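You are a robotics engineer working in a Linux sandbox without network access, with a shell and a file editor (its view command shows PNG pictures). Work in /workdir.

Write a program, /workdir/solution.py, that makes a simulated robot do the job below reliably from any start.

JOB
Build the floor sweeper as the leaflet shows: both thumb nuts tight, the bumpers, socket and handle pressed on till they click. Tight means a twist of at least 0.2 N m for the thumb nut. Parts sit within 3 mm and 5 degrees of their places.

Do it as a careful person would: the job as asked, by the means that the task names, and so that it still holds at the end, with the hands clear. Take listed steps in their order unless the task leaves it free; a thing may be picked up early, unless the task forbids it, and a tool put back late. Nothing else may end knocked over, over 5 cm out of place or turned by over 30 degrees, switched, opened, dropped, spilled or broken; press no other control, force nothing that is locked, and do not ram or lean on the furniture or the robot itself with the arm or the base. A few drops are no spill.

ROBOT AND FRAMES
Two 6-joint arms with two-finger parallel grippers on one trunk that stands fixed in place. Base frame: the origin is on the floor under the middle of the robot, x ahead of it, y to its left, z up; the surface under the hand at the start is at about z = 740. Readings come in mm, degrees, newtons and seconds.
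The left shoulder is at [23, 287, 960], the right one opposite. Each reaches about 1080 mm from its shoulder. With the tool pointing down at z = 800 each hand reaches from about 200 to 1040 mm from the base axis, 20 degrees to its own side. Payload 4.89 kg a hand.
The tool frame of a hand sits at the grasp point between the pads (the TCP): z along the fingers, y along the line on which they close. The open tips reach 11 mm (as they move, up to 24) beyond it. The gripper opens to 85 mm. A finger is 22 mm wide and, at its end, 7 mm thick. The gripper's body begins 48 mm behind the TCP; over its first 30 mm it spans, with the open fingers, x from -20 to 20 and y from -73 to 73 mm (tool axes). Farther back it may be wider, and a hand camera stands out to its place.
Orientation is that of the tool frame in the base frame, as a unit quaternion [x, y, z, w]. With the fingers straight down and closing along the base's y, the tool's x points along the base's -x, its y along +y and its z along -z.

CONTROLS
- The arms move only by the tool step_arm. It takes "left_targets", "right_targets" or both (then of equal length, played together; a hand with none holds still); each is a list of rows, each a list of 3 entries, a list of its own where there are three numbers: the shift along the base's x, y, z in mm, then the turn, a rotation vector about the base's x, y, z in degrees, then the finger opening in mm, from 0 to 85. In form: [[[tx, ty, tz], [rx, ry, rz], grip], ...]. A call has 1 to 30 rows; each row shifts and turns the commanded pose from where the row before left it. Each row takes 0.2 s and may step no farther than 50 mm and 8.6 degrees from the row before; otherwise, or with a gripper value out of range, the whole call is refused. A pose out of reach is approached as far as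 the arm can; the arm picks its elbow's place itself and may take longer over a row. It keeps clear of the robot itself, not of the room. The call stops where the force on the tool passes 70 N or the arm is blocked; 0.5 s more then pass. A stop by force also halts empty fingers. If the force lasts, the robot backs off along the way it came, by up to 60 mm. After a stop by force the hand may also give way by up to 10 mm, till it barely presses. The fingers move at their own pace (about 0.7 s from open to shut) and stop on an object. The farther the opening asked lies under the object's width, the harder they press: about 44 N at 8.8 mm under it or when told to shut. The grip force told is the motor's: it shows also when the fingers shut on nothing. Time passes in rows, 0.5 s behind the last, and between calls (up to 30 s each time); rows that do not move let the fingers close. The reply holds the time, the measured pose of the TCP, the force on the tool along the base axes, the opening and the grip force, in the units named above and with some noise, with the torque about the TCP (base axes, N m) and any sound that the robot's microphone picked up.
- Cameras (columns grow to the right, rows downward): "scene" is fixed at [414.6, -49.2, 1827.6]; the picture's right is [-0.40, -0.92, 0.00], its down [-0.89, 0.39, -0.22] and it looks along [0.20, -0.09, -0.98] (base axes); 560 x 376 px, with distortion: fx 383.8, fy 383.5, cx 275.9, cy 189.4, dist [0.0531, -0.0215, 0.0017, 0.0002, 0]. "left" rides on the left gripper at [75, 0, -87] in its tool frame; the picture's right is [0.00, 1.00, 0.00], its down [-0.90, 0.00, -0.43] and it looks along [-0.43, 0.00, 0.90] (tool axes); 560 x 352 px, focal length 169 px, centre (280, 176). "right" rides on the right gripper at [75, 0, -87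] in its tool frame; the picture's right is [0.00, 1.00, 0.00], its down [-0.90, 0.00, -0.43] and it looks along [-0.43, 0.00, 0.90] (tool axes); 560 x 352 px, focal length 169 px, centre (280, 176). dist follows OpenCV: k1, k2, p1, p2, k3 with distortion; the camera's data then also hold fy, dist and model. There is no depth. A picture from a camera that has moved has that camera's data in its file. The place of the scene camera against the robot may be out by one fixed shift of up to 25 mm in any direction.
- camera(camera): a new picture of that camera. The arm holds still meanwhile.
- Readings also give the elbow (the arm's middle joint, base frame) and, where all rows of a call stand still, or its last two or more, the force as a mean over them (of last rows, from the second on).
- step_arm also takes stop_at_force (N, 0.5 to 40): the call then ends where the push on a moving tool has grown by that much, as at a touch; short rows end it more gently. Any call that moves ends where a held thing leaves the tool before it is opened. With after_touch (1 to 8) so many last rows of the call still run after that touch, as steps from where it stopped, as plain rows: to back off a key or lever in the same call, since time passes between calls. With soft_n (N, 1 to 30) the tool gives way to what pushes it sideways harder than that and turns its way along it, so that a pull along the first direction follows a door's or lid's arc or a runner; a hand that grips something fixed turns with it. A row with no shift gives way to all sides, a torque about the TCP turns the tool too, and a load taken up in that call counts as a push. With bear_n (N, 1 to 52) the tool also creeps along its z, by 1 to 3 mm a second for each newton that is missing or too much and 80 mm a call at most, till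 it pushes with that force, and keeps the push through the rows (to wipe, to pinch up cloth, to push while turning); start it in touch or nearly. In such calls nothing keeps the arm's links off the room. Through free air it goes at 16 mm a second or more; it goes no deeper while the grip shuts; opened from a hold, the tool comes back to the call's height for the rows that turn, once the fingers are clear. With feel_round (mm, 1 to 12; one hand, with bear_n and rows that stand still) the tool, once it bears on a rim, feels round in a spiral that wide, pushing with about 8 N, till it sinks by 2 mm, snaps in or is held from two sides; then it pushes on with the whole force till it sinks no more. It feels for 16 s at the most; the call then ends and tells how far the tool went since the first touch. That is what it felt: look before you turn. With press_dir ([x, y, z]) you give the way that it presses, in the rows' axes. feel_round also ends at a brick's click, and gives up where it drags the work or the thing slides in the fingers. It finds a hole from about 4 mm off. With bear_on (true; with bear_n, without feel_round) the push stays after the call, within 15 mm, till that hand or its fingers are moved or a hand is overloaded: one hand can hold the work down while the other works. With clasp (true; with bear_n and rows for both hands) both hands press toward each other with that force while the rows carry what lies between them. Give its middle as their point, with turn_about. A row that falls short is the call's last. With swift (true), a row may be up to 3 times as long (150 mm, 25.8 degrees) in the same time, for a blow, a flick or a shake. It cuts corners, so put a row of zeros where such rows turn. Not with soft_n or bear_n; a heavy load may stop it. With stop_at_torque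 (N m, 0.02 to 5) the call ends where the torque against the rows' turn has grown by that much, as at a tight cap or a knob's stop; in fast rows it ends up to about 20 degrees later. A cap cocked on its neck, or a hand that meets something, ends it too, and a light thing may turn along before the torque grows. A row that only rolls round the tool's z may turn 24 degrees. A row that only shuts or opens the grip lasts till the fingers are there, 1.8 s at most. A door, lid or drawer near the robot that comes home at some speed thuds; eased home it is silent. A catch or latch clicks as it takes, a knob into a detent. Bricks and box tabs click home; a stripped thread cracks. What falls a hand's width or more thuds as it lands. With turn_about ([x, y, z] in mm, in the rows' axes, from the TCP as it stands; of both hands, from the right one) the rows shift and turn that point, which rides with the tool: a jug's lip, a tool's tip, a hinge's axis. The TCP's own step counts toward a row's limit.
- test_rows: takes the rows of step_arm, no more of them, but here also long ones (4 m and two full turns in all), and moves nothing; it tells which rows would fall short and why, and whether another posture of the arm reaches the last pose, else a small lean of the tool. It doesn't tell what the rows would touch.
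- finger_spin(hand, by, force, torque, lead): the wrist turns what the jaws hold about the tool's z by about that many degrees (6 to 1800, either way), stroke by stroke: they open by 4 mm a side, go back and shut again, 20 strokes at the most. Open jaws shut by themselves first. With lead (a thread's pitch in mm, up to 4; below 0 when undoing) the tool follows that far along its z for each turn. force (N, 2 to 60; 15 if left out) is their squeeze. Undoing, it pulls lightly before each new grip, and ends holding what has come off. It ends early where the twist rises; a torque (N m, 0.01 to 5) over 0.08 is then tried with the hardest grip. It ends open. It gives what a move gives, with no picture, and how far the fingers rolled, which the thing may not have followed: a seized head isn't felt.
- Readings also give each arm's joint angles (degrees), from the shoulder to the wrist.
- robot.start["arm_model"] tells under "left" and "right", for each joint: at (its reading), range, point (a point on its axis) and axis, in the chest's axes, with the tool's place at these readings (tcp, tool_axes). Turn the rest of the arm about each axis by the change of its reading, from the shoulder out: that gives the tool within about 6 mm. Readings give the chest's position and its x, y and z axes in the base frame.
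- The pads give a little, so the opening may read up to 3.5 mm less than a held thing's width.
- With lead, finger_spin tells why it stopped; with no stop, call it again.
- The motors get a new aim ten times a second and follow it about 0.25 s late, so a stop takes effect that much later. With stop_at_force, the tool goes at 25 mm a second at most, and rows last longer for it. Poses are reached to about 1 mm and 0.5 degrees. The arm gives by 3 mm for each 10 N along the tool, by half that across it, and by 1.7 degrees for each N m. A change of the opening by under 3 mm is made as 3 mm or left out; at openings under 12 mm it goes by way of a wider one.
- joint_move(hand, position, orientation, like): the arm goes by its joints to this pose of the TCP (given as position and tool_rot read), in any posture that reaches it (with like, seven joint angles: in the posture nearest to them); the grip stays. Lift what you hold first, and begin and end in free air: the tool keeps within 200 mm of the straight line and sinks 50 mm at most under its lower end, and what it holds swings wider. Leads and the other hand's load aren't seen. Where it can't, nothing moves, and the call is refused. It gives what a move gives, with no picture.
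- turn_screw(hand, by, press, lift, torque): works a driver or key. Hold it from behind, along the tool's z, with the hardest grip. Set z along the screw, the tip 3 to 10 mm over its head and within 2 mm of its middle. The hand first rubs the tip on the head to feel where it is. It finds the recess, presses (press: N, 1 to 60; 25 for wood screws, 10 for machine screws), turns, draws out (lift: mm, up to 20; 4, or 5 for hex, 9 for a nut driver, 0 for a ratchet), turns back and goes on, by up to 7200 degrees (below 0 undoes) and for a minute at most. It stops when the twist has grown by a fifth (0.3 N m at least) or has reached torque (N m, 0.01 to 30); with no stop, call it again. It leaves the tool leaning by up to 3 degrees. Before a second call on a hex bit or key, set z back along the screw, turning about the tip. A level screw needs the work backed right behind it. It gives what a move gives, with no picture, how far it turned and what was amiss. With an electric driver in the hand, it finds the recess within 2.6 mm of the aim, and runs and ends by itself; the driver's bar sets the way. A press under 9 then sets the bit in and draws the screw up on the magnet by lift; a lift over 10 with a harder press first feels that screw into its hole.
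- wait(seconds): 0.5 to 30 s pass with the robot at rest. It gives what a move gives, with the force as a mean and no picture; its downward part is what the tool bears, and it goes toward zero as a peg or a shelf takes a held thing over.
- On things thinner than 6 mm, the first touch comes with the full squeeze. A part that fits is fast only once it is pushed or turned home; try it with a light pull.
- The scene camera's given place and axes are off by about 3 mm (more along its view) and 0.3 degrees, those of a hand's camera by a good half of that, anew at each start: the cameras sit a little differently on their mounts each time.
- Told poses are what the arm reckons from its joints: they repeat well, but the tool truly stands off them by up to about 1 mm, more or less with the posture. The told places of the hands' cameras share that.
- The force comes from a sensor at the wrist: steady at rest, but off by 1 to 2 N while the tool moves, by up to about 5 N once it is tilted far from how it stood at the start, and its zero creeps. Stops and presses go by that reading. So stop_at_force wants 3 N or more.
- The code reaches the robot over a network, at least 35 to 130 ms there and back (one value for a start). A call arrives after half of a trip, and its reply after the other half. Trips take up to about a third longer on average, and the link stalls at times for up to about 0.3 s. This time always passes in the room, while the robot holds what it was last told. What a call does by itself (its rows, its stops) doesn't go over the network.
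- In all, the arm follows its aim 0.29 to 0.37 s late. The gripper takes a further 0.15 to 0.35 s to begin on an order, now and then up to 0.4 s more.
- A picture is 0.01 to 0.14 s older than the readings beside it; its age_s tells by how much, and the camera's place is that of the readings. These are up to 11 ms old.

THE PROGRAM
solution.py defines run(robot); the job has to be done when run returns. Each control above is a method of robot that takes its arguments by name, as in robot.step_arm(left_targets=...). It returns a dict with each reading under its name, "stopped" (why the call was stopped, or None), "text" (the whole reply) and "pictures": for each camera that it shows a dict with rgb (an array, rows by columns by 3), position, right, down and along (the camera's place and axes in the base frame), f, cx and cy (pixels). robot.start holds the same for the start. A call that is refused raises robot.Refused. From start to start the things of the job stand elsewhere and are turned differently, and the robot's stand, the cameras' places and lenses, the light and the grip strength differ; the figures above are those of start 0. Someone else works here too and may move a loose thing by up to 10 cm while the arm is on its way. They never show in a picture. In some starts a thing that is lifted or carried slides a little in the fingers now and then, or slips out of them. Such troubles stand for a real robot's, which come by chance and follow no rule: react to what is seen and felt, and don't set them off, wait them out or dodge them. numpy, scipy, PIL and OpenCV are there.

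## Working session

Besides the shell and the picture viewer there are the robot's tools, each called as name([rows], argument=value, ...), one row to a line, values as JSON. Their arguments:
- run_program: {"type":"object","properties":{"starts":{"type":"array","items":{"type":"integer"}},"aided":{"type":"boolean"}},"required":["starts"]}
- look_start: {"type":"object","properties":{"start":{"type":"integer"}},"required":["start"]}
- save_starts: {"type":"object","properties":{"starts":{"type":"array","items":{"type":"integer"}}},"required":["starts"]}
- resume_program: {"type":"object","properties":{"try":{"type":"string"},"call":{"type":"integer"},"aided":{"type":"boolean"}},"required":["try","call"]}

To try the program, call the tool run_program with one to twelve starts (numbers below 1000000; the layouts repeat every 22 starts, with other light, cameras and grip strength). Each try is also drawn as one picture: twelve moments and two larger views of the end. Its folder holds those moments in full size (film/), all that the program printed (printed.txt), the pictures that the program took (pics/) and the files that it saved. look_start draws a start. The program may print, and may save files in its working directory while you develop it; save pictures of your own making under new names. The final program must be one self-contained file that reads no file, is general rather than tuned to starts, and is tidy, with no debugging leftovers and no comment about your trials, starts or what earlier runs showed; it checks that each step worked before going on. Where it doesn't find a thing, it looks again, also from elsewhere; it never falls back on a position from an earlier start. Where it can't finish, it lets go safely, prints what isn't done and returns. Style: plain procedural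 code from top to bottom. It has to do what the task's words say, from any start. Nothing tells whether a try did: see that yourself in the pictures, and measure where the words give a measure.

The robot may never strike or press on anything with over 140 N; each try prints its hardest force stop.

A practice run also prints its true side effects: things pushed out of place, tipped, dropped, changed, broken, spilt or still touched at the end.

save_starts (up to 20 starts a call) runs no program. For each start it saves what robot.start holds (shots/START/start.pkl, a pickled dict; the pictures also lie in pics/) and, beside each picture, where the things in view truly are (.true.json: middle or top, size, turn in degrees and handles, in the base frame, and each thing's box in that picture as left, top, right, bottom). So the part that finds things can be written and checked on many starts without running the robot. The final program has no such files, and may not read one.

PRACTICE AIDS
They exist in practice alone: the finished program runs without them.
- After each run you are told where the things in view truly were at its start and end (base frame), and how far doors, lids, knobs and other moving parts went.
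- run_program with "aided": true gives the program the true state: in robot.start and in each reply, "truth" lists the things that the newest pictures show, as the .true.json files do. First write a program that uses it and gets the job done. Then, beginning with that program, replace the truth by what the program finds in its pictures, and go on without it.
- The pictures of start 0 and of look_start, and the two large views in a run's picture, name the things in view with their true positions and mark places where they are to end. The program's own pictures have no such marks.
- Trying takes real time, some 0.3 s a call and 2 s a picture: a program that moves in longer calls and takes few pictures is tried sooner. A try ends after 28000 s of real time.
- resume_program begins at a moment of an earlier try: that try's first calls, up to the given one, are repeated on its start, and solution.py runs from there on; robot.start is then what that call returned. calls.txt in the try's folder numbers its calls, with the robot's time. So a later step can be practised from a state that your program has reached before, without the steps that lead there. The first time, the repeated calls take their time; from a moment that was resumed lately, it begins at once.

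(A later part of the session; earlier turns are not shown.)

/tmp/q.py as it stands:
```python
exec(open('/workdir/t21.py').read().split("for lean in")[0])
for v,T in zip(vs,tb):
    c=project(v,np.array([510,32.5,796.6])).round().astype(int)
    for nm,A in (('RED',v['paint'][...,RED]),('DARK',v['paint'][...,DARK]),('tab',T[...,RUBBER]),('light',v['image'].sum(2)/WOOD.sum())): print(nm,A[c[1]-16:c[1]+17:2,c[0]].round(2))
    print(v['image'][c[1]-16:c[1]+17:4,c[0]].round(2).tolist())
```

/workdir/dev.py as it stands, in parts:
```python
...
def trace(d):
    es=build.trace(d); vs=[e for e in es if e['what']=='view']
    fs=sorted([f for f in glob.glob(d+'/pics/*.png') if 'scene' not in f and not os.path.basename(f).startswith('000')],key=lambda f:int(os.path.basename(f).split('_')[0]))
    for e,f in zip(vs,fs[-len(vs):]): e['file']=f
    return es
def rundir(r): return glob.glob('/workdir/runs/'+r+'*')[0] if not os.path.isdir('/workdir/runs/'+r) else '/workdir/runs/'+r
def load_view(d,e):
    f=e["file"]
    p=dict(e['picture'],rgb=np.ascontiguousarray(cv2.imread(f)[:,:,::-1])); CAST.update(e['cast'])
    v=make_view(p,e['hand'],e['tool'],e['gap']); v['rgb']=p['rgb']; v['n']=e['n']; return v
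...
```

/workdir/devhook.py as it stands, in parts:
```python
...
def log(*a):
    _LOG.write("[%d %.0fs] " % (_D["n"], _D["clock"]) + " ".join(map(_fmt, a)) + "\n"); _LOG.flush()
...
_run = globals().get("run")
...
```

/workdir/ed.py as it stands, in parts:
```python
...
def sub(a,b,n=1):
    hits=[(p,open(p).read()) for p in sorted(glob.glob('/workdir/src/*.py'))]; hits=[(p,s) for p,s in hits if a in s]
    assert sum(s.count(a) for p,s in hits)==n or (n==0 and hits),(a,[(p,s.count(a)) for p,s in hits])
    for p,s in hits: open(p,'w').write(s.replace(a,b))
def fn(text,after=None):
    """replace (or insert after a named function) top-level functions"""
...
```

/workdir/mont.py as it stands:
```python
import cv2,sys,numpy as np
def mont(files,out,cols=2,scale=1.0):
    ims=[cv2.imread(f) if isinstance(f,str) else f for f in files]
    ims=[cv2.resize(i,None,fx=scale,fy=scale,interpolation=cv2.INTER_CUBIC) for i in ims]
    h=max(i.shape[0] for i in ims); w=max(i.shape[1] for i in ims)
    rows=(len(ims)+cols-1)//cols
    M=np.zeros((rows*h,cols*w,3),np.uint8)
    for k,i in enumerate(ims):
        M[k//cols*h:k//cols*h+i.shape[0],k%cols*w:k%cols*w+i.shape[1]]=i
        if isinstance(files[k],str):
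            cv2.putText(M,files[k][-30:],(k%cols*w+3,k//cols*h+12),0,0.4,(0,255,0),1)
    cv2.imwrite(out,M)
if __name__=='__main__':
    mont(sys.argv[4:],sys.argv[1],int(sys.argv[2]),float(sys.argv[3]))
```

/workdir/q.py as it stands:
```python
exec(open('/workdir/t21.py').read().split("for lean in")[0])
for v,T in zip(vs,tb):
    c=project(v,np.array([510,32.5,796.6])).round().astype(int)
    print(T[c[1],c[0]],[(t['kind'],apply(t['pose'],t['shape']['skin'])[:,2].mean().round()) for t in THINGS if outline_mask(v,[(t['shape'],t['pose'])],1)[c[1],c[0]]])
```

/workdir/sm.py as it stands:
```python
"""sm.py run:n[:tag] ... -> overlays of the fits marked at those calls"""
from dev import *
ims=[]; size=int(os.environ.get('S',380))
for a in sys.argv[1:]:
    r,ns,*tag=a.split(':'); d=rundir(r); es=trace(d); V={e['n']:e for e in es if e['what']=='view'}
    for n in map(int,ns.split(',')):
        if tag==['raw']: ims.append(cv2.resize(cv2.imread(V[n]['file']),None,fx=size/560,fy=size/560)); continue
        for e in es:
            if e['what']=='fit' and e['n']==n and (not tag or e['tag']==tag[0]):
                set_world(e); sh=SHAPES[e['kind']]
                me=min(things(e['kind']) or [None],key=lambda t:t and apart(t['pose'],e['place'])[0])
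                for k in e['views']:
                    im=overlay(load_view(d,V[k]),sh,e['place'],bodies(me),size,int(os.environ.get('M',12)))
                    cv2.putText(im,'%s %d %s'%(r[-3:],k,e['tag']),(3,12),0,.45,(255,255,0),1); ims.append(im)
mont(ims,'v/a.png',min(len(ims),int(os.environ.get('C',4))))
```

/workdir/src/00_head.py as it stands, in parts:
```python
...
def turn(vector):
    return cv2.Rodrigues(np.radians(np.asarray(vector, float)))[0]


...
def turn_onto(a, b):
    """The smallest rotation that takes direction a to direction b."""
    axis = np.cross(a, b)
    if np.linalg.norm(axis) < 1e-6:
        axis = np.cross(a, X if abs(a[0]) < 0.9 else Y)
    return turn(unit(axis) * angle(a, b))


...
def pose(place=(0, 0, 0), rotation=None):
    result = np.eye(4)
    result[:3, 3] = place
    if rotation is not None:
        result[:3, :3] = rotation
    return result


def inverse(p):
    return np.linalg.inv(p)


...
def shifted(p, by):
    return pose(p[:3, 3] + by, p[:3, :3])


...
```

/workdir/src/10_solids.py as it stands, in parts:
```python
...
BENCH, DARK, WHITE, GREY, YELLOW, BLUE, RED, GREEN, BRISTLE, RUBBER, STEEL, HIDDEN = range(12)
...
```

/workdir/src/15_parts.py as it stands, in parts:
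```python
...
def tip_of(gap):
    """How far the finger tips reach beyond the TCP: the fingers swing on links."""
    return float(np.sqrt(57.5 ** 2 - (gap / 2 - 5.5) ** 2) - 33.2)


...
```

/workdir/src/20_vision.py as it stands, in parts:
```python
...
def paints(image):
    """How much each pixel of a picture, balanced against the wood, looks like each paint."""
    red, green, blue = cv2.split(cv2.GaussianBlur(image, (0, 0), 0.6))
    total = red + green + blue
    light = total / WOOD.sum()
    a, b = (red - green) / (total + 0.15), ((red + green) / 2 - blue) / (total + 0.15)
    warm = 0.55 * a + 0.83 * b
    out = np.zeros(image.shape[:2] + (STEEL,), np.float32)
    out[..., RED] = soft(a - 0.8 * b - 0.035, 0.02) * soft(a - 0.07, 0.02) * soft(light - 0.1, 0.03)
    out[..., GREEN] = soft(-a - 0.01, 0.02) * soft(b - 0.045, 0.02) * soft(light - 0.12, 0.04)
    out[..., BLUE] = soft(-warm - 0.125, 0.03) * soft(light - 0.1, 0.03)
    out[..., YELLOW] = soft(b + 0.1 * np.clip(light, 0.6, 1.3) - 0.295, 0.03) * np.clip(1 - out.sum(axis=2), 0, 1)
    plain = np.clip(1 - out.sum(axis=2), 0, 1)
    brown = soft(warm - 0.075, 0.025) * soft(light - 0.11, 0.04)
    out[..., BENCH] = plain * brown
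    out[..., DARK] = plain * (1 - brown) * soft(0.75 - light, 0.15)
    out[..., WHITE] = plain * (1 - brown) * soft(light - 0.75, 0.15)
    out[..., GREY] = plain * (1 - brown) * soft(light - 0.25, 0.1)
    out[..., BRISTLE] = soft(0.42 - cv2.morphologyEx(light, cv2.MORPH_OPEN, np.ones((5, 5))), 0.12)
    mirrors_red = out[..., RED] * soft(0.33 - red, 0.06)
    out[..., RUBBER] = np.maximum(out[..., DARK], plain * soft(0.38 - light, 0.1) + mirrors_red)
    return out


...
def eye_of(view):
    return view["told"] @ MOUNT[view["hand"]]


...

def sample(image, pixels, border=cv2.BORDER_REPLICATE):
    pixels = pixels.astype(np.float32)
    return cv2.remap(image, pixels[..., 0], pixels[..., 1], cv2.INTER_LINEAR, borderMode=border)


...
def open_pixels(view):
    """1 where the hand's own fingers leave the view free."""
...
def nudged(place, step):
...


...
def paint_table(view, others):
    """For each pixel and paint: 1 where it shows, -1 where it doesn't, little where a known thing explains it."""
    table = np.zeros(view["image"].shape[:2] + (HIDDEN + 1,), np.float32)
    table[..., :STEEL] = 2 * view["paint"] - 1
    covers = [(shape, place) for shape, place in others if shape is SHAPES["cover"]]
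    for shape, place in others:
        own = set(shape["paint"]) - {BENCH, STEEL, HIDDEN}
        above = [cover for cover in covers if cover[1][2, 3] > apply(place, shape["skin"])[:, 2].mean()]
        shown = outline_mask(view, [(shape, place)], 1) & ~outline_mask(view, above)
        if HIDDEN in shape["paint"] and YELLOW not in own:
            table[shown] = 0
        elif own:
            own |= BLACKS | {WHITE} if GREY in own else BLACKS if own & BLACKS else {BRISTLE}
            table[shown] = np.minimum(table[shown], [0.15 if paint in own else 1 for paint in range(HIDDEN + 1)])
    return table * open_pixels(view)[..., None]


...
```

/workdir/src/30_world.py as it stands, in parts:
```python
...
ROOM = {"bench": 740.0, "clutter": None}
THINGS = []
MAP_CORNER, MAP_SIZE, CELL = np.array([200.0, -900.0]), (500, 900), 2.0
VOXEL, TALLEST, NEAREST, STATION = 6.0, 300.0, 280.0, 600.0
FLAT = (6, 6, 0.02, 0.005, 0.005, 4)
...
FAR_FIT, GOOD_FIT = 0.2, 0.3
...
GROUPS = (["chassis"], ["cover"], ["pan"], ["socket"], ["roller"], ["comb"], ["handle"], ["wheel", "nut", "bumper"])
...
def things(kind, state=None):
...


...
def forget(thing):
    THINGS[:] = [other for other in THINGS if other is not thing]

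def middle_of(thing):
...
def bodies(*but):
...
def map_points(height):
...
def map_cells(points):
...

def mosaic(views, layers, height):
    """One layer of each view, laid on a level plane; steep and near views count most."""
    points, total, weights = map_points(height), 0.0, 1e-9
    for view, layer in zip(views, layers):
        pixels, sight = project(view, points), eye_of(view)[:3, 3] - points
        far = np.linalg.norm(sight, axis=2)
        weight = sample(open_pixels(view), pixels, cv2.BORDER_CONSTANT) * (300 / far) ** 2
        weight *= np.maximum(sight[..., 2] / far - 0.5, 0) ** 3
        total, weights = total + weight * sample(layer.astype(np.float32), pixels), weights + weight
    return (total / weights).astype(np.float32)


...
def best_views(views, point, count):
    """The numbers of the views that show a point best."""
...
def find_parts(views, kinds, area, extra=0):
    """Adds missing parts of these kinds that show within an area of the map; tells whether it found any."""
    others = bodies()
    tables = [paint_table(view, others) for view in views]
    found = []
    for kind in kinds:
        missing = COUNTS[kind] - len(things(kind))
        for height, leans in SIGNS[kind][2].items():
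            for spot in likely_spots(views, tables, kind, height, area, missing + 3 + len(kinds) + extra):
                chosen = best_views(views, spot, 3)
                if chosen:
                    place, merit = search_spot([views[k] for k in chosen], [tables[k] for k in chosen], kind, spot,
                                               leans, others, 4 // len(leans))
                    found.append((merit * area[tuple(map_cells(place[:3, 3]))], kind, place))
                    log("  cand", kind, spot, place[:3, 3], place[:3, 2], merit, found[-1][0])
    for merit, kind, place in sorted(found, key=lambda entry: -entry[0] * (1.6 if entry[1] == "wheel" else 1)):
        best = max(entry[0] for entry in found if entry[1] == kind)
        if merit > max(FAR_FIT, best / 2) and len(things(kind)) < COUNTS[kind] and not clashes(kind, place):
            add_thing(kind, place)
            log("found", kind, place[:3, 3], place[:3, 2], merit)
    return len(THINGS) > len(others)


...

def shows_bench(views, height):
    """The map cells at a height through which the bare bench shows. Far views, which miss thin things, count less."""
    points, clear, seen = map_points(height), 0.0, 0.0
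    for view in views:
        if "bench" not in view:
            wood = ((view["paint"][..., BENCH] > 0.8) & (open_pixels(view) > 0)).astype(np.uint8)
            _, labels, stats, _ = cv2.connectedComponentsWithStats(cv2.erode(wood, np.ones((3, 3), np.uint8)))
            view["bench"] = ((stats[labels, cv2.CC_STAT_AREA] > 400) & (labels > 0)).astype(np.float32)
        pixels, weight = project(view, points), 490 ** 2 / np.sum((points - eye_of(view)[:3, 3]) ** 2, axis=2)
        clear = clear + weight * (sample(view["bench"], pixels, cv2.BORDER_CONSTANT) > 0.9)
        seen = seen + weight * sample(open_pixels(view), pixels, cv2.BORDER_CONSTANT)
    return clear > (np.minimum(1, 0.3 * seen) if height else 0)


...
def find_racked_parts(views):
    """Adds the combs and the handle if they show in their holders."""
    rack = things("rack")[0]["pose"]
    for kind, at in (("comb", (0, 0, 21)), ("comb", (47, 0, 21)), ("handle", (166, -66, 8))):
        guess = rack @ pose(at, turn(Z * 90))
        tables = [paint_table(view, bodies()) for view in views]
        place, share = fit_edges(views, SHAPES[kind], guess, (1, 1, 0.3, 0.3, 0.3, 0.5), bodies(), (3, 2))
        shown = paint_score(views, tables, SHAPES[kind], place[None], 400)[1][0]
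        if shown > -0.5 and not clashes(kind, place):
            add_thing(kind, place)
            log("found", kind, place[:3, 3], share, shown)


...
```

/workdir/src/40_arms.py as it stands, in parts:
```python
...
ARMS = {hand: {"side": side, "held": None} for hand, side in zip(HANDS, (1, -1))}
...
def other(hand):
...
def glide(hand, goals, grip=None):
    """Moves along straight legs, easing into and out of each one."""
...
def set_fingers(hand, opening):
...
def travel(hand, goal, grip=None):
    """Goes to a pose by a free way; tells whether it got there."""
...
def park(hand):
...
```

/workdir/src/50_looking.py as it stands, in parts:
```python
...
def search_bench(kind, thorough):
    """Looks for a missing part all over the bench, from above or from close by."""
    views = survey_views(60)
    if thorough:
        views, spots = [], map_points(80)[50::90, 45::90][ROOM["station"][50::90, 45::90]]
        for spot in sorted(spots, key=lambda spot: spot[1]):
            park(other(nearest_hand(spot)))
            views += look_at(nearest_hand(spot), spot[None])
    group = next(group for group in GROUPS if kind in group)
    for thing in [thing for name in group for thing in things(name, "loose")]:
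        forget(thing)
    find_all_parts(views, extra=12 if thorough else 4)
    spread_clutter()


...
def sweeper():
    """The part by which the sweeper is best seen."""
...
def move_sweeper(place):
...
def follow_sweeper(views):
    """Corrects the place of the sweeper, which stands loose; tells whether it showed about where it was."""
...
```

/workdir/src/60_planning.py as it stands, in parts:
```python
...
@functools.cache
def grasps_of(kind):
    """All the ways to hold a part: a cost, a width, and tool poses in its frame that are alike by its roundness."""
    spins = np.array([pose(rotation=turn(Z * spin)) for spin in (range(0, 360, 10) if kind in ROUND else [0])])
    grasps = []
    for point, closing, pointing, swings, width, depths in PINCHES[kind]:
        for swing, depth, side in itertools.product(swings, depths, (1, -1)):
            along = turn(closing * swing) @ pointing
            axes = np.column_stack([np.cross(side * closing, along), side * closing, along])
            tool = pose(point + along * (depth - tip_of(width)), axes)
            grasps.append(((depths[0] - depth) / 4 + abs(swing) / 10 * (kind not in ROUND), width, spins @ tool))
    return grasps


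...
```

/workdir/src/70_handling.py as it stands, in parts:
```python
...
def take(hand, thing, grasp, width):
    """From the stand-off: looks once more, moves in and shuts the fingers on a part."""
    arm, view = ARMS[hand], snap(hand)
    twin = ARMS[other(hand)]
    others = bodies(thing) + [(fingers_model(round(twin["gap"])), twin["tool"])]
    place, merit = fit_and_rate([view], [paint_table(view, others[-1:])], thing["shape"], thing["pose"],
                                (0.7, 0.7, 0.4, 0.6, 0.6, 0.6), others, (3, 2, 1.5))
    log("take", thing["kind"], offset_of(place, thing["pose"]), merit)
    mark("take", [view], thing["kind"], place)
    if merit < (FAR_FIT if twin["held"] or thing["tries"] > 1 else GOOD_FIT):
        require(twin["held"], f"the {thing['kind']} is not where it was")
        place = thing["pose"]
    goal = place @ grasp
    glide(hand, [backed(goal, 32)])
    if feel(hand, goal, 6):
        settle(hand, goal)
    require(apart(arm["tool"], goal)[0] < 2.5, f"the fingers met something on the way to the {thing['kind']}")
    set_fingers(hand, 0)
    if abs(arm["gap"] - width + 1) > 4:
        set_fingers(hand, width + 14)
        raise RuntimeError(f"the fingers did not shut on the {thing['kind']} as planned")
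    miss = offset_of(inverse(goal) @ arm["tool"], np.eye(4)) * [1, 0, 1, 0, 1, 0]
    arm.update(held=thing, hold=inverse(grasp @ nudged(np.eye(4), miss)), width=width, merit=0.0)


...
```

```bash
cd /workdir && cat > /tmp/p.py <<'E'
import sys; sys.path.insert(0,'/workdir')
from ed import *
sub('''THINGS = []
''','''THINGS = []
EMPTY_SPOTS = []
''')
sub('''                    found.append((merit * area[tuple(map_cells(place[:3, 3]))], kind, place))
''','''                    misses = sum(np.linalg.norm(empty[:2] - spot[:2]) < 30 for empty in EMPTY_SPOTS)
                    plausible = merit > FAR_FIT and area[tuple(map_cells(place[:3, 3]))]
                    found.append((plausible * merit * 0.6 ** misses, kind, place))
''')
sub('if merit > max(FAR_FIT, best / 2) and','if merit > best / 2 and')
sub('''            forget(thing)
            near =''','''            forget(thing)
            EMPTY_SPOTS.append(spot)
            near =''')
sub('''    group = next(group for group in GROUPS if kind in group)
''','''    if things("chassis", "built"):
        follow_sweeper([views[k] for k in best_views(views, middle_of(sweeper()), 2)])
    group = next(group for group in GROUPS if kind in group)
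''')
E
python3 /tmp/p.py; cat > e10.py <<'E'
_T = {}
def _drop(hand, why):
    _T["dropped"] = True; print("forced drop", why); log("FORCED DROP", why)
    set_fingers(hand, 45); set_fingers(hand, 0)
_bring, _lower, _pick = bring_over, lower_in, pick_up
def _mode(): return _T["seed"] % 4
def pick_up(thing, seat):
    hand = _pick(thing, seat)
    if thing["kind"] == "handle" and "dropped" not in _T:
        if _mode() == 0:
            glide(hand, [shifted(ARMS[hand]["aim"], [-12, 8, 15])]); _drop(hand, "at the rack")
        if _mode() == 1:
            park(other(hand))
            mid = (ARMS[hand]["aim"][:3, 3] + sweeper()["pose"][:3, 3]) / 2; mid[2] = 1070
            travel(hand, pose(mid, turn([3, 2, 0]) @ ARMS[hand]["aim"][:3, :3])); _drop(hand, "midway")
    return hand
def bring_over(hand, seat):
    kind = ARMS[hand]["held"]["kind"]
    if kind == ("pan", "bumper", "x")[_T["seed"] // 4 % 3] and "moved" not in _T:
        _T["moved"] = True; print("sweeper estimate spoilt at", kind); log("SPOILT")
        move_sweeper(nudged(sweeper()["pose"], np.array([40, -45, 0, 0, 0, 12.])))
    _bring(hand, seat)
    if kind == "handle" and "dropped" not in _T:
        glide(hand, [nudged(ARMS[hand]["aim"], np.array([10, 9, 0, 0, 0, 0.] if _mode() == 2 else [-40, -10, 20, 1, 2, 0.])))]); _drop(hand, "over the sweeper")
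def devrun(robot):
    _T["seed"] = int(abs(robot.start["left_position"][0] * 10 + robot.start["right_position"][1] * 10))
    _run(robot)
E
python3 build.py dev e10.py; python3 - <<'E'
import glob,pickle
for f in sorted(glob.glob('shots/*/start.pkl'),key=lambda f:int(f.split('/')[1])):
    s=pickle.load(open(f,'rb')); k=int(abs(s['left_position'][0]*10+s['right_position'][1]*10)); print(f.split('/')[1],k%4,k//4%3,end=' | ')
E
```

```text
0 0 1 | 1 1 1 | 2 1 2 | 3 3 1 | 4 1 0 | 5 1 2 | 6 3 1 | 7 2 0 | 8 3 1 | 9 3 1 | 10 2 1 | 11 1 2 | 12 2 1 | 13 3 2 | 14 1 1 | 15 0 0 | 16 3 0 | 17 1 1 | 18 3 2 | 19 0 2 | 20 3 1 | 21 0 1 | Traceback (most recent call last):
  File "/workdir/build.py", line 24, in <module>
    compile(src,'s','exec'); open('/workdir/solution.py','w').write(src); print(len(src.split('\n')),'lines')
    ~~~~~~~^^^^^^^^^^^^^^^^
  File "s", line 2257
    glide(hand, [nudged(ARMS[hand]["aim"], np.array([10, 9, 0, 0, 0, 0.] if _mode() == 2 else [-40, -10, 20, 1, 2, 0.])))]); _drop(hand, "over the sweeper")
                                                                                                                        ^
SyntaxError: closing parenthesis ')' does not match opening parenthesis '['
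```

```bash
cd /workdir && sed -i 's/1, 2, 0\.\])))\]); _drop/1, 2, 0.]))]); _drop/' e10.py && python3 build.py dev e10.py
```

```text
2261 lines
```

run_program(starts=[88,103,109,89,92,95,98,91,104,90], aided=true)

```text
start 88: the simulator could not run this start; take another

start 103: the simulator could not run this start; take another

start 109: the simulator could not run this start; take another

start 89: the simulator could not run this start; take another

start 92: the program ran to its end; ended at 2038 s after 714 calls; force stops 0; side effects: none; picture: runs/022_start92/film.png
truly, at the start (base frame, mm): sweeper chassis middle [572.0, 118.0, 768.0], turned 14.0 degrees; brush roller middle [635.0, -145.0, 769.0], turned -90.0 degrees; drive wheel middle [843.0, -40.0, 759.0], turned -173.0 degrees; drive wheel middle [540.0, -123.0, 754.0], turned 61.0 degrees; drive wheel middle [914.0, -115.0, 754.0], turned -108.0 degrees; drive wheel middle [850.0, -261.0, 754.0], turned -161.0 degrees; brush comb middle [695.0, -145.0, 761.0], turned -90.0 degrees; dust pan middle [759.0, 411.0, 756.0], turned 148.0 degrees; brush comb middle [742.0, -145.0, 761.0], turned -90.0 degrees; dust pan middle [920.0, 415.0, 756.0], turned -100.0 degrees; sweeper cover middle [577.0, 357.0, 757.0], turned 107.0 degrees; thumb nut middle [840.0, 162.0, 755.0], turned -90.0 degrees; corner bumper middle [747.0, 212.0, 747.0], turned -93.0 degrees; thumb nut middle [762.0, 307.0, 747.0], turned 128.0 degrees; corner bumper middle [763.0, -283.0, 747.0], turned 158.0 degrees; handle socket middle [891.0, 68.0, 752.0], turned -76.0 degrees
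truly, at the end (base frame, mm): sweeper chassis middle [572.0, 120.0, 768.0], turned 13.0 degrees; sweeper cover middle [573.0, 119.0, 783.0], turned 13.0 degrees; thumb nut middle [655.0, 140.0, 790.0], turned -121.0 degrees; corner bumper middle [700.0, 85.0, 757.0], turned -69.0 degrees; thumb nut middle [489.0, 100.0, 790.0], turned 46.0 degrees; corner bumper middle [474.0, 31.0, 757.0], turned 175.0 degrees; handle socket middle [573.0, 119.0, 806.0], turned -92.0 degrees; telescopic handle middle [573.0, 119.0, 912.0], turned 147.0 degrees; lane divider middle [685.0, -504.0, 773.0], turned -90.0 degrees; lane divider middle [685.0, -458.0, 773.0], turned -90.0 degrees
sweeper estimate spoilt at pan
nut: the nut is not where it was
socket: the socket has to be taken anew
forced drop over the sweeper
handle: the handle is no longer in the fingers
The sweeper is built.
calls 714 clock 2038.0 real 4265 cpu 296

start 95: the simulator could not run this start; take another

start 98: the simulator could not run this start; take another

start 91: the simulator could not run this start; take another

start 104: the simulator could not run this start; take another

start 90: the program ran to its end; ended at 2020 s after 754 calls; force stops 0; side effects: none; picture: runs/022_start90/film.png
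truly, at the start (base frame, mm): sweeper chassis middle [645.0, -90.0, 768.0], turned -90.0 degrees; brush roller middle [512.0, -186.0, 758.0], turned -104.0 degrees; drive wheel middle [587.0, -293.0, 766.0], turned 128.0 degrees; drive wheel middle [767.0, -406.0, 766.0], turned 105.0 degrees; drive wheel middle [856.0, -389.0, 754.0], turned -148.0 degrees; drive wheel middle [673.0, -453.0, 754.0], turned -99.0 degrees; brush comb middle [645.0, -345.0, 761.0], turned -90.0 degrees; dust pan middle [747.0, 217.0, 756.0], turned -89.0 degrees; brush comb middle [692.0, -345.0, 761.0], turned -90.0 degrees; dust pan middle [820.0, 214.0, 756.0], turned -94.0 degrees; sweeper cover middle [559.0, 242.0, 757.0], turned 79.0 degrees; thumb nut middle [680.0, 87.0, 747.0], turned -133.0 degrees; corner bumper middle [834.0, -137.0, 747.0], turned 101.0 degrees; thumb nut middle [750.0, 93.0, 747.0], turned 74.0 degrees; corner bumper middle [767.0, -225.0, 751.0], turned -160.0 degrees; handle socket middle [913.0, 186.0, 752.0], turned -168.0 degrees
truly, at the end (base frame, mm): sweeper chassis middle [646.0, -91.0, 768.0], turned -90.0 degrees; sweeper cover middle [648.0, -92.0, 783.0], turned 90.0 degrees; thumb nut middle [646.0, -6.0, 790.0], turned -160.0 degrees; corner bumper middle [582.0, 24.0, 757.0], turned 180.0 degrees; thumb nut middle [647.0, -177.0, 790.0], turned -1.0 degrees; corner bumper middle [583.0, -208.0, 757.0], turned 45.0 degrees; handle socket middle [648.0, -92.0, 806.0], turned 28.0 degrees; telescopic handle middle [648.0, -92.0, 912.0], turned 8.0 degrees; lane divider middle [635.0, -566.0, 773.0], turned -90.0 degrees; lane divider middle [635.0, -612.0, 773.0], turned -90.0 degrees; lane divider middle [635.0, -658.0, 773.0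], turned -90.0 degrees; dishcloth middle [644.0, 611.0, 759.0], its own corners [[601.0, 643.0, 741.0], [592.0, 545.0, 741.0], [737.0, 529.0, 741.0], [729.0, 727.0, 743.0]], 29% lying open; lane divider middle [635.0, -704.0, 773.0], turned -90.0 degrees
sweeper estimate spoilt at pan
forced drop at the rack
handle: the handle is no longer in the fingers
The sweeper is built.
calls 754 clock 2019.9 real 4273 cpu 298
```

```bash
cd /workdir && ls runs | tail -12 && df -h . | tail -1 && du -sh runs; for r in 92 90; do W=150 ./lg 022_start$r | grep -A5 SPOILT; W=150 ./lg 022_start$r | grep -v follow | grep -v under | grep -A22 FORCED; done
```

```text
020_start87
021_start62
022_start103
022_start104
022_start109
022_start88
022_start89
022_start90
022_start91
022_start92
022_start95
022_start98
/dev/vda        252G  6.8G   75G   9% /
5.3G	runs
[334 858s] SPOILT
[336 863s] hold pan [-0.99 0.31 0.26 -0. -0.33 0.02] 0.57 0.70 0 False
[336 863s] follow chassis [ 1.36 1.49 -0.01 -0. -0. 0.74] 0.10
[342 876s] refind sweeper [-39.85 44.77 0. -0. 0. -12.15] 0.45
[342 876s] follow chassis [-0.03 0.13 0.07 -0. 0. 0.02] 0.76
[345 889s] hold pan [-0.47 0.05 0.07 0. -0.92 0.01] 0.72 0.70 0 False
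[660 1904s] FORCED DROP over the sweeper
[662 1908s] TROUBLE handle the handle is no longer in the fingers
[667 1924s] refind handle [529.04 127.58 814.38] [-0.05 -0.03 1. ] (0.04 0.04) moved 126.04
[673 1950s] refind handle [764.46 -31.92 751.23] [-1. 0.05 -0. ] (0.17 0.23) moved 213.33
[677 1960s] refind handle [448.92 -17.52 753.13] [ 1. -0.05 0. ] (0.71 0.72) moved 10.76
[679 1970s] take handle [ 0.06 1.26 0.14 0.03 0.1 -0.39] 0.77
[687 1982s] hold handle [ 0.17 0.12 0.26 0.01 -0. -0.02] 0.50 0.57 0 True
[687 1982s] placing right 1.51 0.00
[690 1991s] hold handle [ 0.23 -0.55 0.09 0.03 -0. -0.05] 0.53 0.78 0 True
[693 1995s] hold handle [ 0.08 -0.32 0.09 0.02 -0. -0.04] 0.71 0.80 0 True
[696 2000s] lowered handle [0. 0.] [ 0.92 -0.03 21.55 0.03 -0.36 -0.02] 0 [0.7 2.1 0.2]
[698 2002s] hold handle [ 0.1 -0.04 0.1 0.01 -0. -0.02] 0.81 0.82 0 True
[702 2008s] lowered handle [-1.17 1.09] [-1. 1.15 21.25 0.13 0.02 0.06] 0 [-0.1 1.7 0.4]
[704 2009s] hold handle [-0.19 0.23 -0.2 -0.01 0. 0.01] 0.77 0.82 0 False
[706 2015s] lowered handle [ 0.16 -2.26] [-0.54 -1.33 0.85 0.19 0.03 -0.01] 0 [0.6 1.4 0.8]
[710 2027s] touch handle 1.37 [ 0. 0. -1.]
[712 2030s] pressed handle 28 0.07 True
[713 2032s] STATE handle
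[714 2038s] STATE end
[313 764s] SPOILT
[315 769s] hold pan [-0.18 0.06 0.01 -0. -0.25 0.01] 0.77 0.77 0 False
[315 769s] follow chassis [ 1.03 -0.51 0. 0. 0. 4.32] 0.18
[321 783s] refind sweeper [-40.18 43.7 -0.02 0. 0. -11.83] 0.38
[321 783s] follow chassis [-0.06 0.1 -0.25 -0. 0. 0. ] 0.75
[324 798s] hold pan [-0.58 0.16 0.21 -0. 0.17 0.02] 0.60 0.56 0 False
[617 1743s] FORCED DROP at the rack
[619 1747s] TROUBLE handle the handle is no longer in the fingers
[623 1754s] refind handle [ 628.03 -360.34 759.24] [ 0.96 -0.26 -0. ] (0.04 0.05) moved 209.10
[627 1765s] refind handle [ 837.91 -455.87 749.65] [-0.06 -0.08 0.99] (0.02 0.03) moved 57.03
[655 1843s] refind handle [ 783.55 -409.57 759.32] [-0.93 0.38 0. ] (0.67 0.71) moved 3.64
[657 1849s] take handle [ 0.83 -0.53 -1.32 0.32 0.79 0.01] 0.77
[665 1860s] hold handle [-0.02 0.02 0.04 -0. 0. -0. ] 0.19 0.19 0 False
[665 1860s] placing right 1.66 0.00
[668 1871s] hold handle [-0.52 -1.95 0.4 -0.06 -0.32 -0.16] 0.23 0.26 24 False
[674 1887s] refind sweeper [ 1.16 -0.41 0.02 0. -0. -0.2 ] 0.49
[678 1902s] hold handle [ 0.18 -0.01 0.26 -0. -0. -0. ] 0.22 0.26 0 False
[682 1908s] lowered handle [0. 0.] [ 0.44 -0.37 22.29 -0.12 -0.12 0.03] 0 [2.4 4.4 0.3]
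[684 1910s] hold handle [ 0.04 0.04 0.16 -0. 0. -0. ] 0.26 0.27 0 False
[687 1915s] lowered handle [-1.17 1.09] [ 1.54 0.82 22.08 -0.1 -0.08 0.16] 0 [3. 3.6 0.4]
[689 1916s] hold handle [ 0.06 0. 0.2 -0. 0. -0. ] 0.24 0.27 0 False
[693 1924s] lowered handle [ 0.16 -2.26] [-1.98 -0.8 22.07 -0.06 -0.04 0.08] 0 [ 3.5 4.5 -0.6]
[695 1926s] hold handle [ 0.03 -0. 0.15 -0. 0. -0. ] 0.26 0.25 0 False
[698 1932s] lowered handle [1.74 2.15] [ 2.22 -2.4 22.07 -0.06 -0.04 0.08] 0 [2.8 4.3 0.1]
[700 1933s] hold handle [ 0.18 0.02 0.34 -0. 0. -0. ] 0.22 0.27 0 False
[702 1937s] lowered handle [-3.17 -0.45] [-0.5 3.56 21.95 -0.01 0.04 0.13] 0 [ 3.2 4.1 -0.1]
[704 1939s] hold handle [ 0.15 0.02 0.29 -0. 0. -0. ] 0.20 0.24 0 False
[706 1943s] lowered handle [ 2.93 -2.05] [-2.38 -2.7 22.27 -0.06 -0.04 0.08] 0 [ 3.4 4.2 -1. ]
[708 1944s] hold handle [ 0.07 0.02 0.2 -0. 0. -0. ] 0.27 0.28 0 False
```

```bash
cd /workdir && for r in 88 103 109 89 95 98 91 104; do echo $r $(ls runs/022_start$r) $(tail -1 runs/022_start$r/log.txt 2>/dev/null | cut -c1-60); done; W=150 ./lg 022_start90 708 | grep -v follow | grep -v under | grep -v hold; S=420 C=3 python3 sm.py 022_start90:657,665,678:hold 022_start92:690:hold 022_start90:665,678:raw
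```

```text
88 log.txt pics printed.txt solution.py trace.pkl [28 79s] cand wheel [1058. 402. 760.] [1054.58 412.99
103 log.txt pics printed.txt solution.py trace.pkl [28 79s] cand wheel [1106. 424. 760.] [1115.48 420.52
109 log.txt pics printed.txt solution.py trace.pkl [28 77s] cand bumper [752. 274. 756.] [752.01 273.33 748.3
89 log.txt pics printed.txt solution.py trace.pkl [28 80s] cand wheel [ 622. -300. 760.] [ 620.89 -300.79
95 log.txt pics printed.txt solution.py trace.pkl [28 77s] cand wheel [ 724. -136. 760.] [ 724.1 -136.8
98 log.txt pics printed.txt solution.py trace.pkl [28 79s] cand wheel [ 764. -326. 760.] [ 768.57 -316.81
91 log.txt pics printed.txt solution.py trace.pkl [28 79s] found handle [ 811.59 -261.73 747.79] 0.75 0.58
104 log.txt pics printed.txt solution.py trace.pkl [28 78s] cand wheel [1054. 468. 760.] [1058.74 468.58
[712 1951s] lowered handle [-0.81 3.83] [ 4.2 0.74 22.15 0.23 -0.18 -0.04] 0 [ 3.2 3.8 -0.8]
[718 1959s] lowered handle [-2.18 -3.63] [-4.29 2.18 22.11 -0.02 0.19 -0.07] 0 [ 2.4 3.7 -0.2]
[724 1967s] lowered handle [4.35 1.25] [ 0.93 -4.43 22.28 0.16 -0. 0.03] 0 [3. 4. 0.]
[730 1975s] lowered handle [-4.28 2.18] [ 1.46 4.73 21.96 -0.12 0.32 0.07] 0 [ 3.3 4. -0.1]
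[736 1983s] lowered handle [ 1.73 -4.75] [-4.12 -1.6 22.24 -0.17 -0.28 0.01] 0 [ 2.9 4.2 -0.6]
[742 1991s] lowered handle [2.07 4.88] [ 6.18 -2.71 22.23 -0.21 -0.25 0.07] 0 [2.8 3.9 0.6]
[747 1999s] lowered handle [-5.06 -2.25] [-2.69 6.04 1.57 0.21 0.08 0.07] 0 [2.7 4. 0.3]
[751 2012s] touch handle 1.77 [ 0. 0. -1.]
[752 2013s] pressed handle 15 0.57 True
[753 2015s] STATE handle
[754 2020s] STATE end
```

View /workdir/v/a.png

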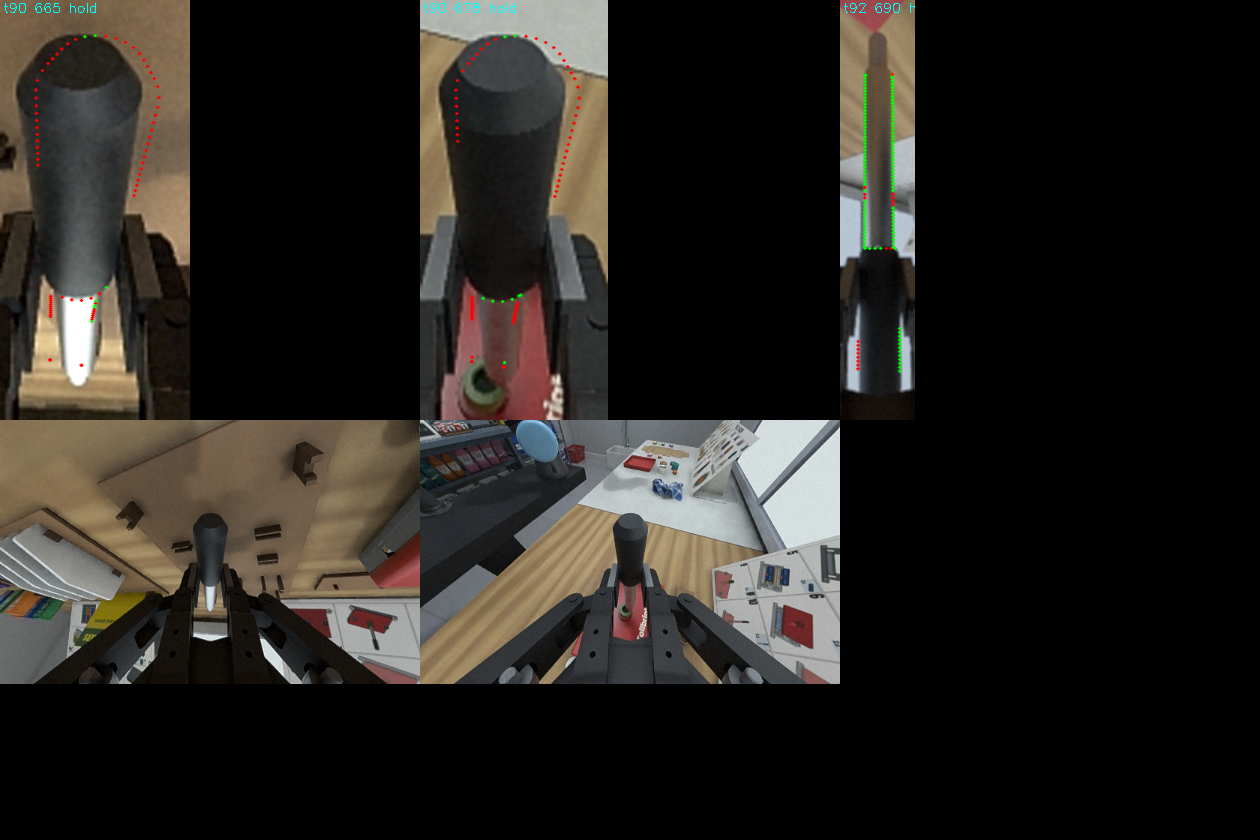

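```bash
cd /workdir && for r in 88 103 109 89 95 98 91 104 90; do echo $r $(stat -c %y runs/022_start$r/log.txt | cut -c12-19) $(ls -t runs/022_start$r/pics | head -1) $(stat -c %y runs/022_start$r/pics/$(ls -t runs/022_start$r/pics | head -1) | cut -c12-19) "$(cat runs/022_start$r/printed.txt | tail -2)" $(grep -c cand runs/022_start$r/log.txt); done; ls -l --time-style=full-iso runs/022_start90/pics/*.png | awk '{print $7,$9}' | sort | sed -n 12,20p | cut -c1-9,40-; nproc; free -m | head -2; cat > t23.py <<'E'
"""time of the survey computation"""
from dev import *
import dev,resource,cProfile,pstats
dev.log=lambda *a: None
d=rundir(sys.argv[1]); es=trace(d); ev=[e for e in es if e['what']=='view' and e['n']<=28]
vs=[load_view(d,e) for e in ev]
dev.survey_views=lambda: vs[:10]; dev.flanking_views=lambda: (print('flank at',time.process_time()),vs[10:])[1]
t=time.process_time(); pr=cProfile.Profile(); pr.runcall(take_stock); print(len(vs),len(THINGS),time.process_time()-t,resource.getrusage(0).ru_maxrss/1e3,'MB')
pstats.Stats(pr).sort_stats('cumtime').print_stats(22)
E
python3 t23.py 022_start90 | grep -v '^$' | cut -c1-130 | tr -s ' '
```

```text
88 10:56:23 000_left.json 00:00:00  28
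103 11:04:57 000_left.json 00:00:00  28
109 10:56:24 000_left.json 00:00:00  37
89 11:04:42 000_left.json 00:00:00  19
95 10:56:23 000_left.json 00:00:00  20
98 11:04:59 000_left.json 00:00:00  30
91 10:56:19 000_left.json 00:00:00  18
104 10:56:24 000_left.json 00:00:00  28
90 12:01:01 000_left.json 00:00:00 The sweeper is built.
calls 754 clock 2019.9 real 4273 cpu 298 76
00:00:00.s/028_right.png
00:00:00.s/030_right.png
00:00:00.s/033_right.png
00:00:00.s/035_right.png
00:00:00.s/038_right.png
00:00:00.s/040_right.png
00:00:00.s/046_left.png
00:00:00.s/049_left.png
00:00:00.s/052_left.png
2
               total        used        free      shared  buff/cache   available
Mem:            3984         338        3430          13         449        3646
flank at 20.16225207
12 20 66.98257679199999 582.312 MB
 5900966 function calls (5900950 primitive calls) in 65.953 seconds
 Ordered by: cumulative time
 List reduced from 394 to 22 due to restriction <22>
 ncalls tottime percall cumtime percall filename:lineno(function)
 1 0.007 0.007 65.953 65.953 /workdir/src/50_looking.py:33(take_stock)
 6 0.004 0.001 32.153 5.359 /workdir/src/30_world.py:157(find_parts)
 44 0.002 0.000 25.189 0.572 /workdir/src/30_world.py:113(search_spot)
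 89 0.055 0.001 24.745 0.278 /workdir/src/20_vision.py:304(search_pose)
 2 0.013 0.006 23.865 11.932 /workdir/src/30_world.py:182(find_all_parts)
 170 0.173 0.001 22.479 0.132 /workdir/src/20_vision.py:197(fit_edges)
 164 0.003 0.000 21.492 0.131 /workdir/src/20_vision.py:298(fit_and_rate)
 1612 0.715 0.000 20.996 0.013 /workdir/src/20_vision.py:142(find_edges)
 1 0.024 0.024 16.029 16.029 /workdir/src/30_world.py:265(find_boards)
 3 0.220 0.073 14.868 4.956 /workdir/src/30_world.py:214(match_plan)
 1889 0.222 0.000 13.823 0.007 {built-in method builtins.sum}
 25 2.498 0.100 13.660 0.546 /workdir/src/30_world.py:191(shows_bench)
 1 0.010 0.010 13.291 13.291 /workdir/src/30_world.py:295(map_clutter)
 892 0.021 0.000 13.274 0.015 /workdir/src/30_world.py:219(<genexpr>)
 1 0.033 0.033 13.245 13.245 /workdir/src/30_world.py:205(heights_seen)
 581 13.106 0.023 13.106 0.023 {filter2D}
 15180 0.058 0.000 11.444 0.001 /workdir/src/20_vision.py:73(sample)
 1612 1.040 0.001 10.998 0.007 /workdir/src/20_vision.py:102(visible_edges)
 15180 10.336 0.001 10.336 0.001 {remap}
 3946 0.018 0.000 8.394 0.002 /workdir/src/20_vision.py:63(project)
 3208 5.382 0.002 6.608 0.002 /workdir/src/10_solids.py:50(cast)
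 12 1.424 0.119 6.105 0.509 /workdir/src/30_world.py:69(mosaic)
```

```bash
cd /workdir && grep -n '\["paint"\]' src/*.py | grep view; python3 -c "
import cv2,numpy as np,time
print(cv2.__version__)
for dt in ('u1','f4'):
  a=(np.random.rand(352,560,10)*255).astype(dt); x=(np.random.rand(300,30)*600-20).astype('f'); y=(np.random.rand(300,30)*400-20).astype('f')
  t=time.time(); r=cv2.remap(a,x,y,cv2.INTER_LINEAR,borderMode=cv2.BORDER_REPLICATE); print(time.time()-t, r.shape, np.abs(r[...,7].astype('f')-cv2.remap(a[...,7],x,y,cv2.INTER_LINEAR,borderMode=cv2.BORDER_REPLICATE)).max())
"; grep -n "table" src/*.py | grep -v "tables, \|paint_table(" | cut -c1-170
```

```text
src/20_vision.py:158:    looks = np.dstack([sample(view["paint"][..., k:k + 3], line) for k in range(0, STEEL, 3)])
src/20_vision.py:249:    table[..., :STEEL] = 2 * view["paint"] - 1
src/30_world.py:196:            wood = ((view["paint"][..., BENCH] > 0.8) & (open_pixels(view) > 0)).astype(np.uint8)
src/30_world.py:270:    wood = (mosaic(views, [view["paint"][..., BENCH] for view in views], 8) > 0.7) & ROOM["station"]
4.12.0
0.001374959945678711 (300, 30, 10) 0.0
0.0013246536254882812 (300, 30, 10) 0.0
src/20_vision.py:248:    table = np.zeros(view["image"].shape[:2] + (HIDDEN + 1,), np.float32)
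src/20_vision.py:249:    table[..., :STEEL] = 2 * view["paint"] - 1
src/20_vision.py:256:            table[shown] = 0
src/20_vision.py:259:            table[shown] = np.minimum(table[shown], [0.15 if paint in own else 1 for paint in range(HIDDEN + 1)])
src/20_vision.py:260:    return table * open_pixels(view)[..., None]
src/20_vision.py:266:    for view, table in zip(views, tables):
src/20_vision.py:272:        column = np.clip(points[:, 0] * scale + view["centre"][0] + 0.5, 0, table.shape[1] - 1).astype(int)
src/20_vision.py:273:        row = np.clip(points[:, 1] * scale + view["centre"][1] + 0.5, 0, table.shape[0] - 1).astype(int)
src/20_vision.py:274:        value = table[row, column, shape["skin_paint"][:count]]
src/20_vision.py:283:    for view, table in zip(views, tables):
src/20_vision.py:286:        spill.extend(table[ring, own] > 0.3)
src/30_world.py:139:        plan = mosaic(views, [soft(table[..., list(chosen)].max(axis=2) - 0.4, 0.2) for table in tables], level)
src/30_world.py:168:                    place, merit = search_spot([views[k] for k in chosen], [tables[k] for k in chosen], kind, spot,
```

```bash
cd /workdir && cat > /tmp/p.py <<'E'
import sys; sys.path.insert(0,'/workdir')
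from ed import *
sub('looks like each paint."""','looks like each paint, in percent."""')
sub('''mirrors_red)
    return out
''','''mirrors_red)
    return (100 * out + 0.5).astype(np.uint8)
''')
sub('''np.dstack([sample(view["paint"][..., k:k + 3], line) for k in range(0, STEEL, 3)])''','''sample(view["paint"], line) / np.float32(100)''')
sub('1 where it shows, -1 where','100 where it shows, -100 where')
sub('''(HIDDEN + 1,), np.float32)
    table[..., :STEEL] = 2 * view["paint"] - 1''','''(HIDDEN + 1,), np.int8)
    table[..., :STEEL] = 2 * (view["paint"].astype(np.int8) - 50)''')
sub('[0.15 if paint in own else 1 for','[15 if paint in own else 100 for')
sub('return table * open_pixels(view)[..., None]','return table * (open_pixels(view)[..., None] > 0)')
sub('value = table[row, column, shape["skin_paint"][:count]]','value = table[row, column, shape["skin_paint"][:count]] / np.float32(100)')
sub('table[ring, own] > 0.3','table[ring, own] > 30')
sub('.max(axis=2) - 0.4, 0.2) for table','.max(axis=2) - 40.0, 20) for table')
sub('view["paint"][..., BENCH] > 0.8','view["paint"][..., BENCH] > 80')
sub('for view in views], 8) > 0.7)','for view in views], 8) > 70)')
fn('''def shows_bench(views, height):
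    """The map cells at a height through which the bare bench shows. Far views, which miss thin things, count less."""
    points, clear, seen = map_points(height).astype(np.float32), 0.0, 0.0
    for view in views:
        if "bench" not in view:
            wood = ((view["paint"][..., BENCH] > 80) & (open_pixels(view) > 0)).astype(np.uint8)
            _, labels, stats, _ = cv2.connectedComponentsWithStats(cv2.erode(wood, np.ones((3, 3), np.uint8)))
            view["bench"] = ((stats[labels, cv2.CC_STAT_AREA] > 400) & (labels > 0)).astype(np.float32)
        pixels, far = map_pixels(view, points)
        clear = clear + (490 / far) ** 2 * (sample(view["bench"], pixels, cv2.BORDER_CONSTANT) > 0.9)
        seen = seen + (490 / far) ** 2 * sample(open_pixels(view), pixels, cv2.BORDER_CONSTANT)
    return clear > (np.minimum(1, 0.3 * seen) if height else 0)
''')
fn('''def map_pixels(view, points):
    """Where the points of a map show in a view, and how far they are from its camera."""
    x, y, z = cv2.split(cv2.transform(points, inverse(eye_of(view))[:3]))
    scale, (column, row) = view["f"] / np.maximum(z, 1), view["centre"].tolist()
    return cv2.merge([x * scale + column, y * scale + row]), np.sqrt(x * x + y * y + z * z)
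''',after='disc')
fn('''def mosaic(views, layers, height):
    """One layer of each view, laid on the map at a height; steep and near views count most."""
    points, total, weights = map_points(height).astype(np.float32), 0.0, 1e-9
    for view, layer in zip(views, layers):
        pixels, far = map_pixels(view, points)
        weight = sample(open_pixels(view), pixels, cv2.BORDER_CONSTANT) * (300 / far) ** 2
        weight *= np.maximum((float(eye_of(view)[2, 3]) - points[..., 2]) / far - 0.5, 0) ** 3
        total, weights = total + weight * sample(layer.astype(np.float32), pixels), weights + weight
    return (total / weights).astype(np.float32)
''')
fn('''def sample(image, pixels, border=cv2.BORDER_REPLICATE):
    return cv2.remap(image, np.ascontiguousarray(pixels, np.float32), None, cv2.INTER_LINEAR, borderMode=border)
''')
sub('''    rack = things("rack")[0]["pose"]
''','''    rack = things("rack")[0]["pose"]
    tables = [paint_table(view, bodies()) for view in views]
''')
sub('''turn(Z * 90))
        tables = [paint_table(view, bodies()) for view in views]
''','''turn(Z * 90))
''')
fn('''def squared(kind, grasp, width):
    """What becomes of a skewed grasp once the pads have turned the part square to them."""
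    closing, pads = grasp[:3, 1], pose(Z * (tip_of(width) - 5))
    on_faces = kind in ("comb", "pan") or abs(closing[2]) > 0.7
    righting = turn_onto(closing, closing * (np.abs(closing) > 0.7 if on_faces else X + Y))
    return pose((grasp @ pads)[:3, 3], righting @ grasp[:3, :3]) @ inverse(pads)
''',after='grasps_of')
sub('hold=inverse(grasp @ nudged(np.eye(4), miss)), width=width, merit=0.0)','width=width, merit=0.0)\n    arm["hold"] = inverse(squared(thing["kind"], grasp, width) @ nudged(np.eye(4), miss))')
E
python3 /tmp/p.py; python3 q.py; head -20 t16.py; head -12 t17.py
```

```text
import (88, 87)
trace (93, 155)
views (177, 192)
map_bench (200, 221) 1.7
find_parts (201, 317) 8.0
find_parts (201, 317) 0.9
find_parts (201, 317) 1.1
find_parts (201, 317) 0.9
find_parts (201, 317) 2.0
map_clutter (218, 317) 5.4
find_boards (216, 317) 15.8
find_racked_parts (216, 317) 0.5
find_parts (201, 376) 9.4
spread_clutter (220, 430) 0.9
"""t16.py runs: logged fits that are off against the truth"""
from dev import *
import collections
tot=collections.Counter()
for d in [d for p in sys.argv[1:] for d in sorted(glob.glob('runs/'+p))]:
    es=build.trace(d); V={e['n']:e for e in es if e['what']=='view'}; last=None
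    for e in es:
        if e['what']!='fit' or e['tag'] not in os.environ.get('T','refind,take').split(','): continue
        v=V[e['views'][-1]]; m=apply(e['place'],SHAPES[e['kind']]['middle'])
        ts=[t for t in v['truth'] or [] if NAMES.get(t['name'])==e['kind']]
        if not ts or e['kind']=='chassis': continue
        t=min(ts,key=lambda t:np.linalg.norm(m-t['centre'])); tot[e['kind']]+=1
        tilt=angle(e['place'][:3,2],Z); err=m-t['centre']
        bad=np.linalg.norm(err)>2.2
        if e['kind'] in('nut','bumper') and e['tag']!='hold': bad|=min(abs(tilt-t['tilt']),abs(180-tilt-t['tilt']) if e['kind']=='bumper' else 99)>8
        if bad: print(d[5:],e['n'],e['tag'],e['kind'],err,'tilt %.0f/%.0f'%(tilt,t['tilt']))
print(tot)
"""t17.py runs: accepted hold updates after the first, error before and after"""
from dev import *
import re
for d in [d for p in sys.argv[1:] for d in sorted(glob.glob('runs/'+p))]:
    es=build.trace(d); V={e['n']:e for e in es if e['what']=='view'}
    LG={}
    for l in open(d+'/log.txt'):
        m=re.match(r'\[(\d+) \d+s\] hold \w+ \[(.*)\] (\S+) (\S+) (\d+) (\w+)',l)
        if m: LG[int(m[1])]=(m[2],float(m[3]),float(m[4]),int(m[5]),m[6]=='True')
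    prev=0
    for e in es:
        if e['what']!='fit': continue
```

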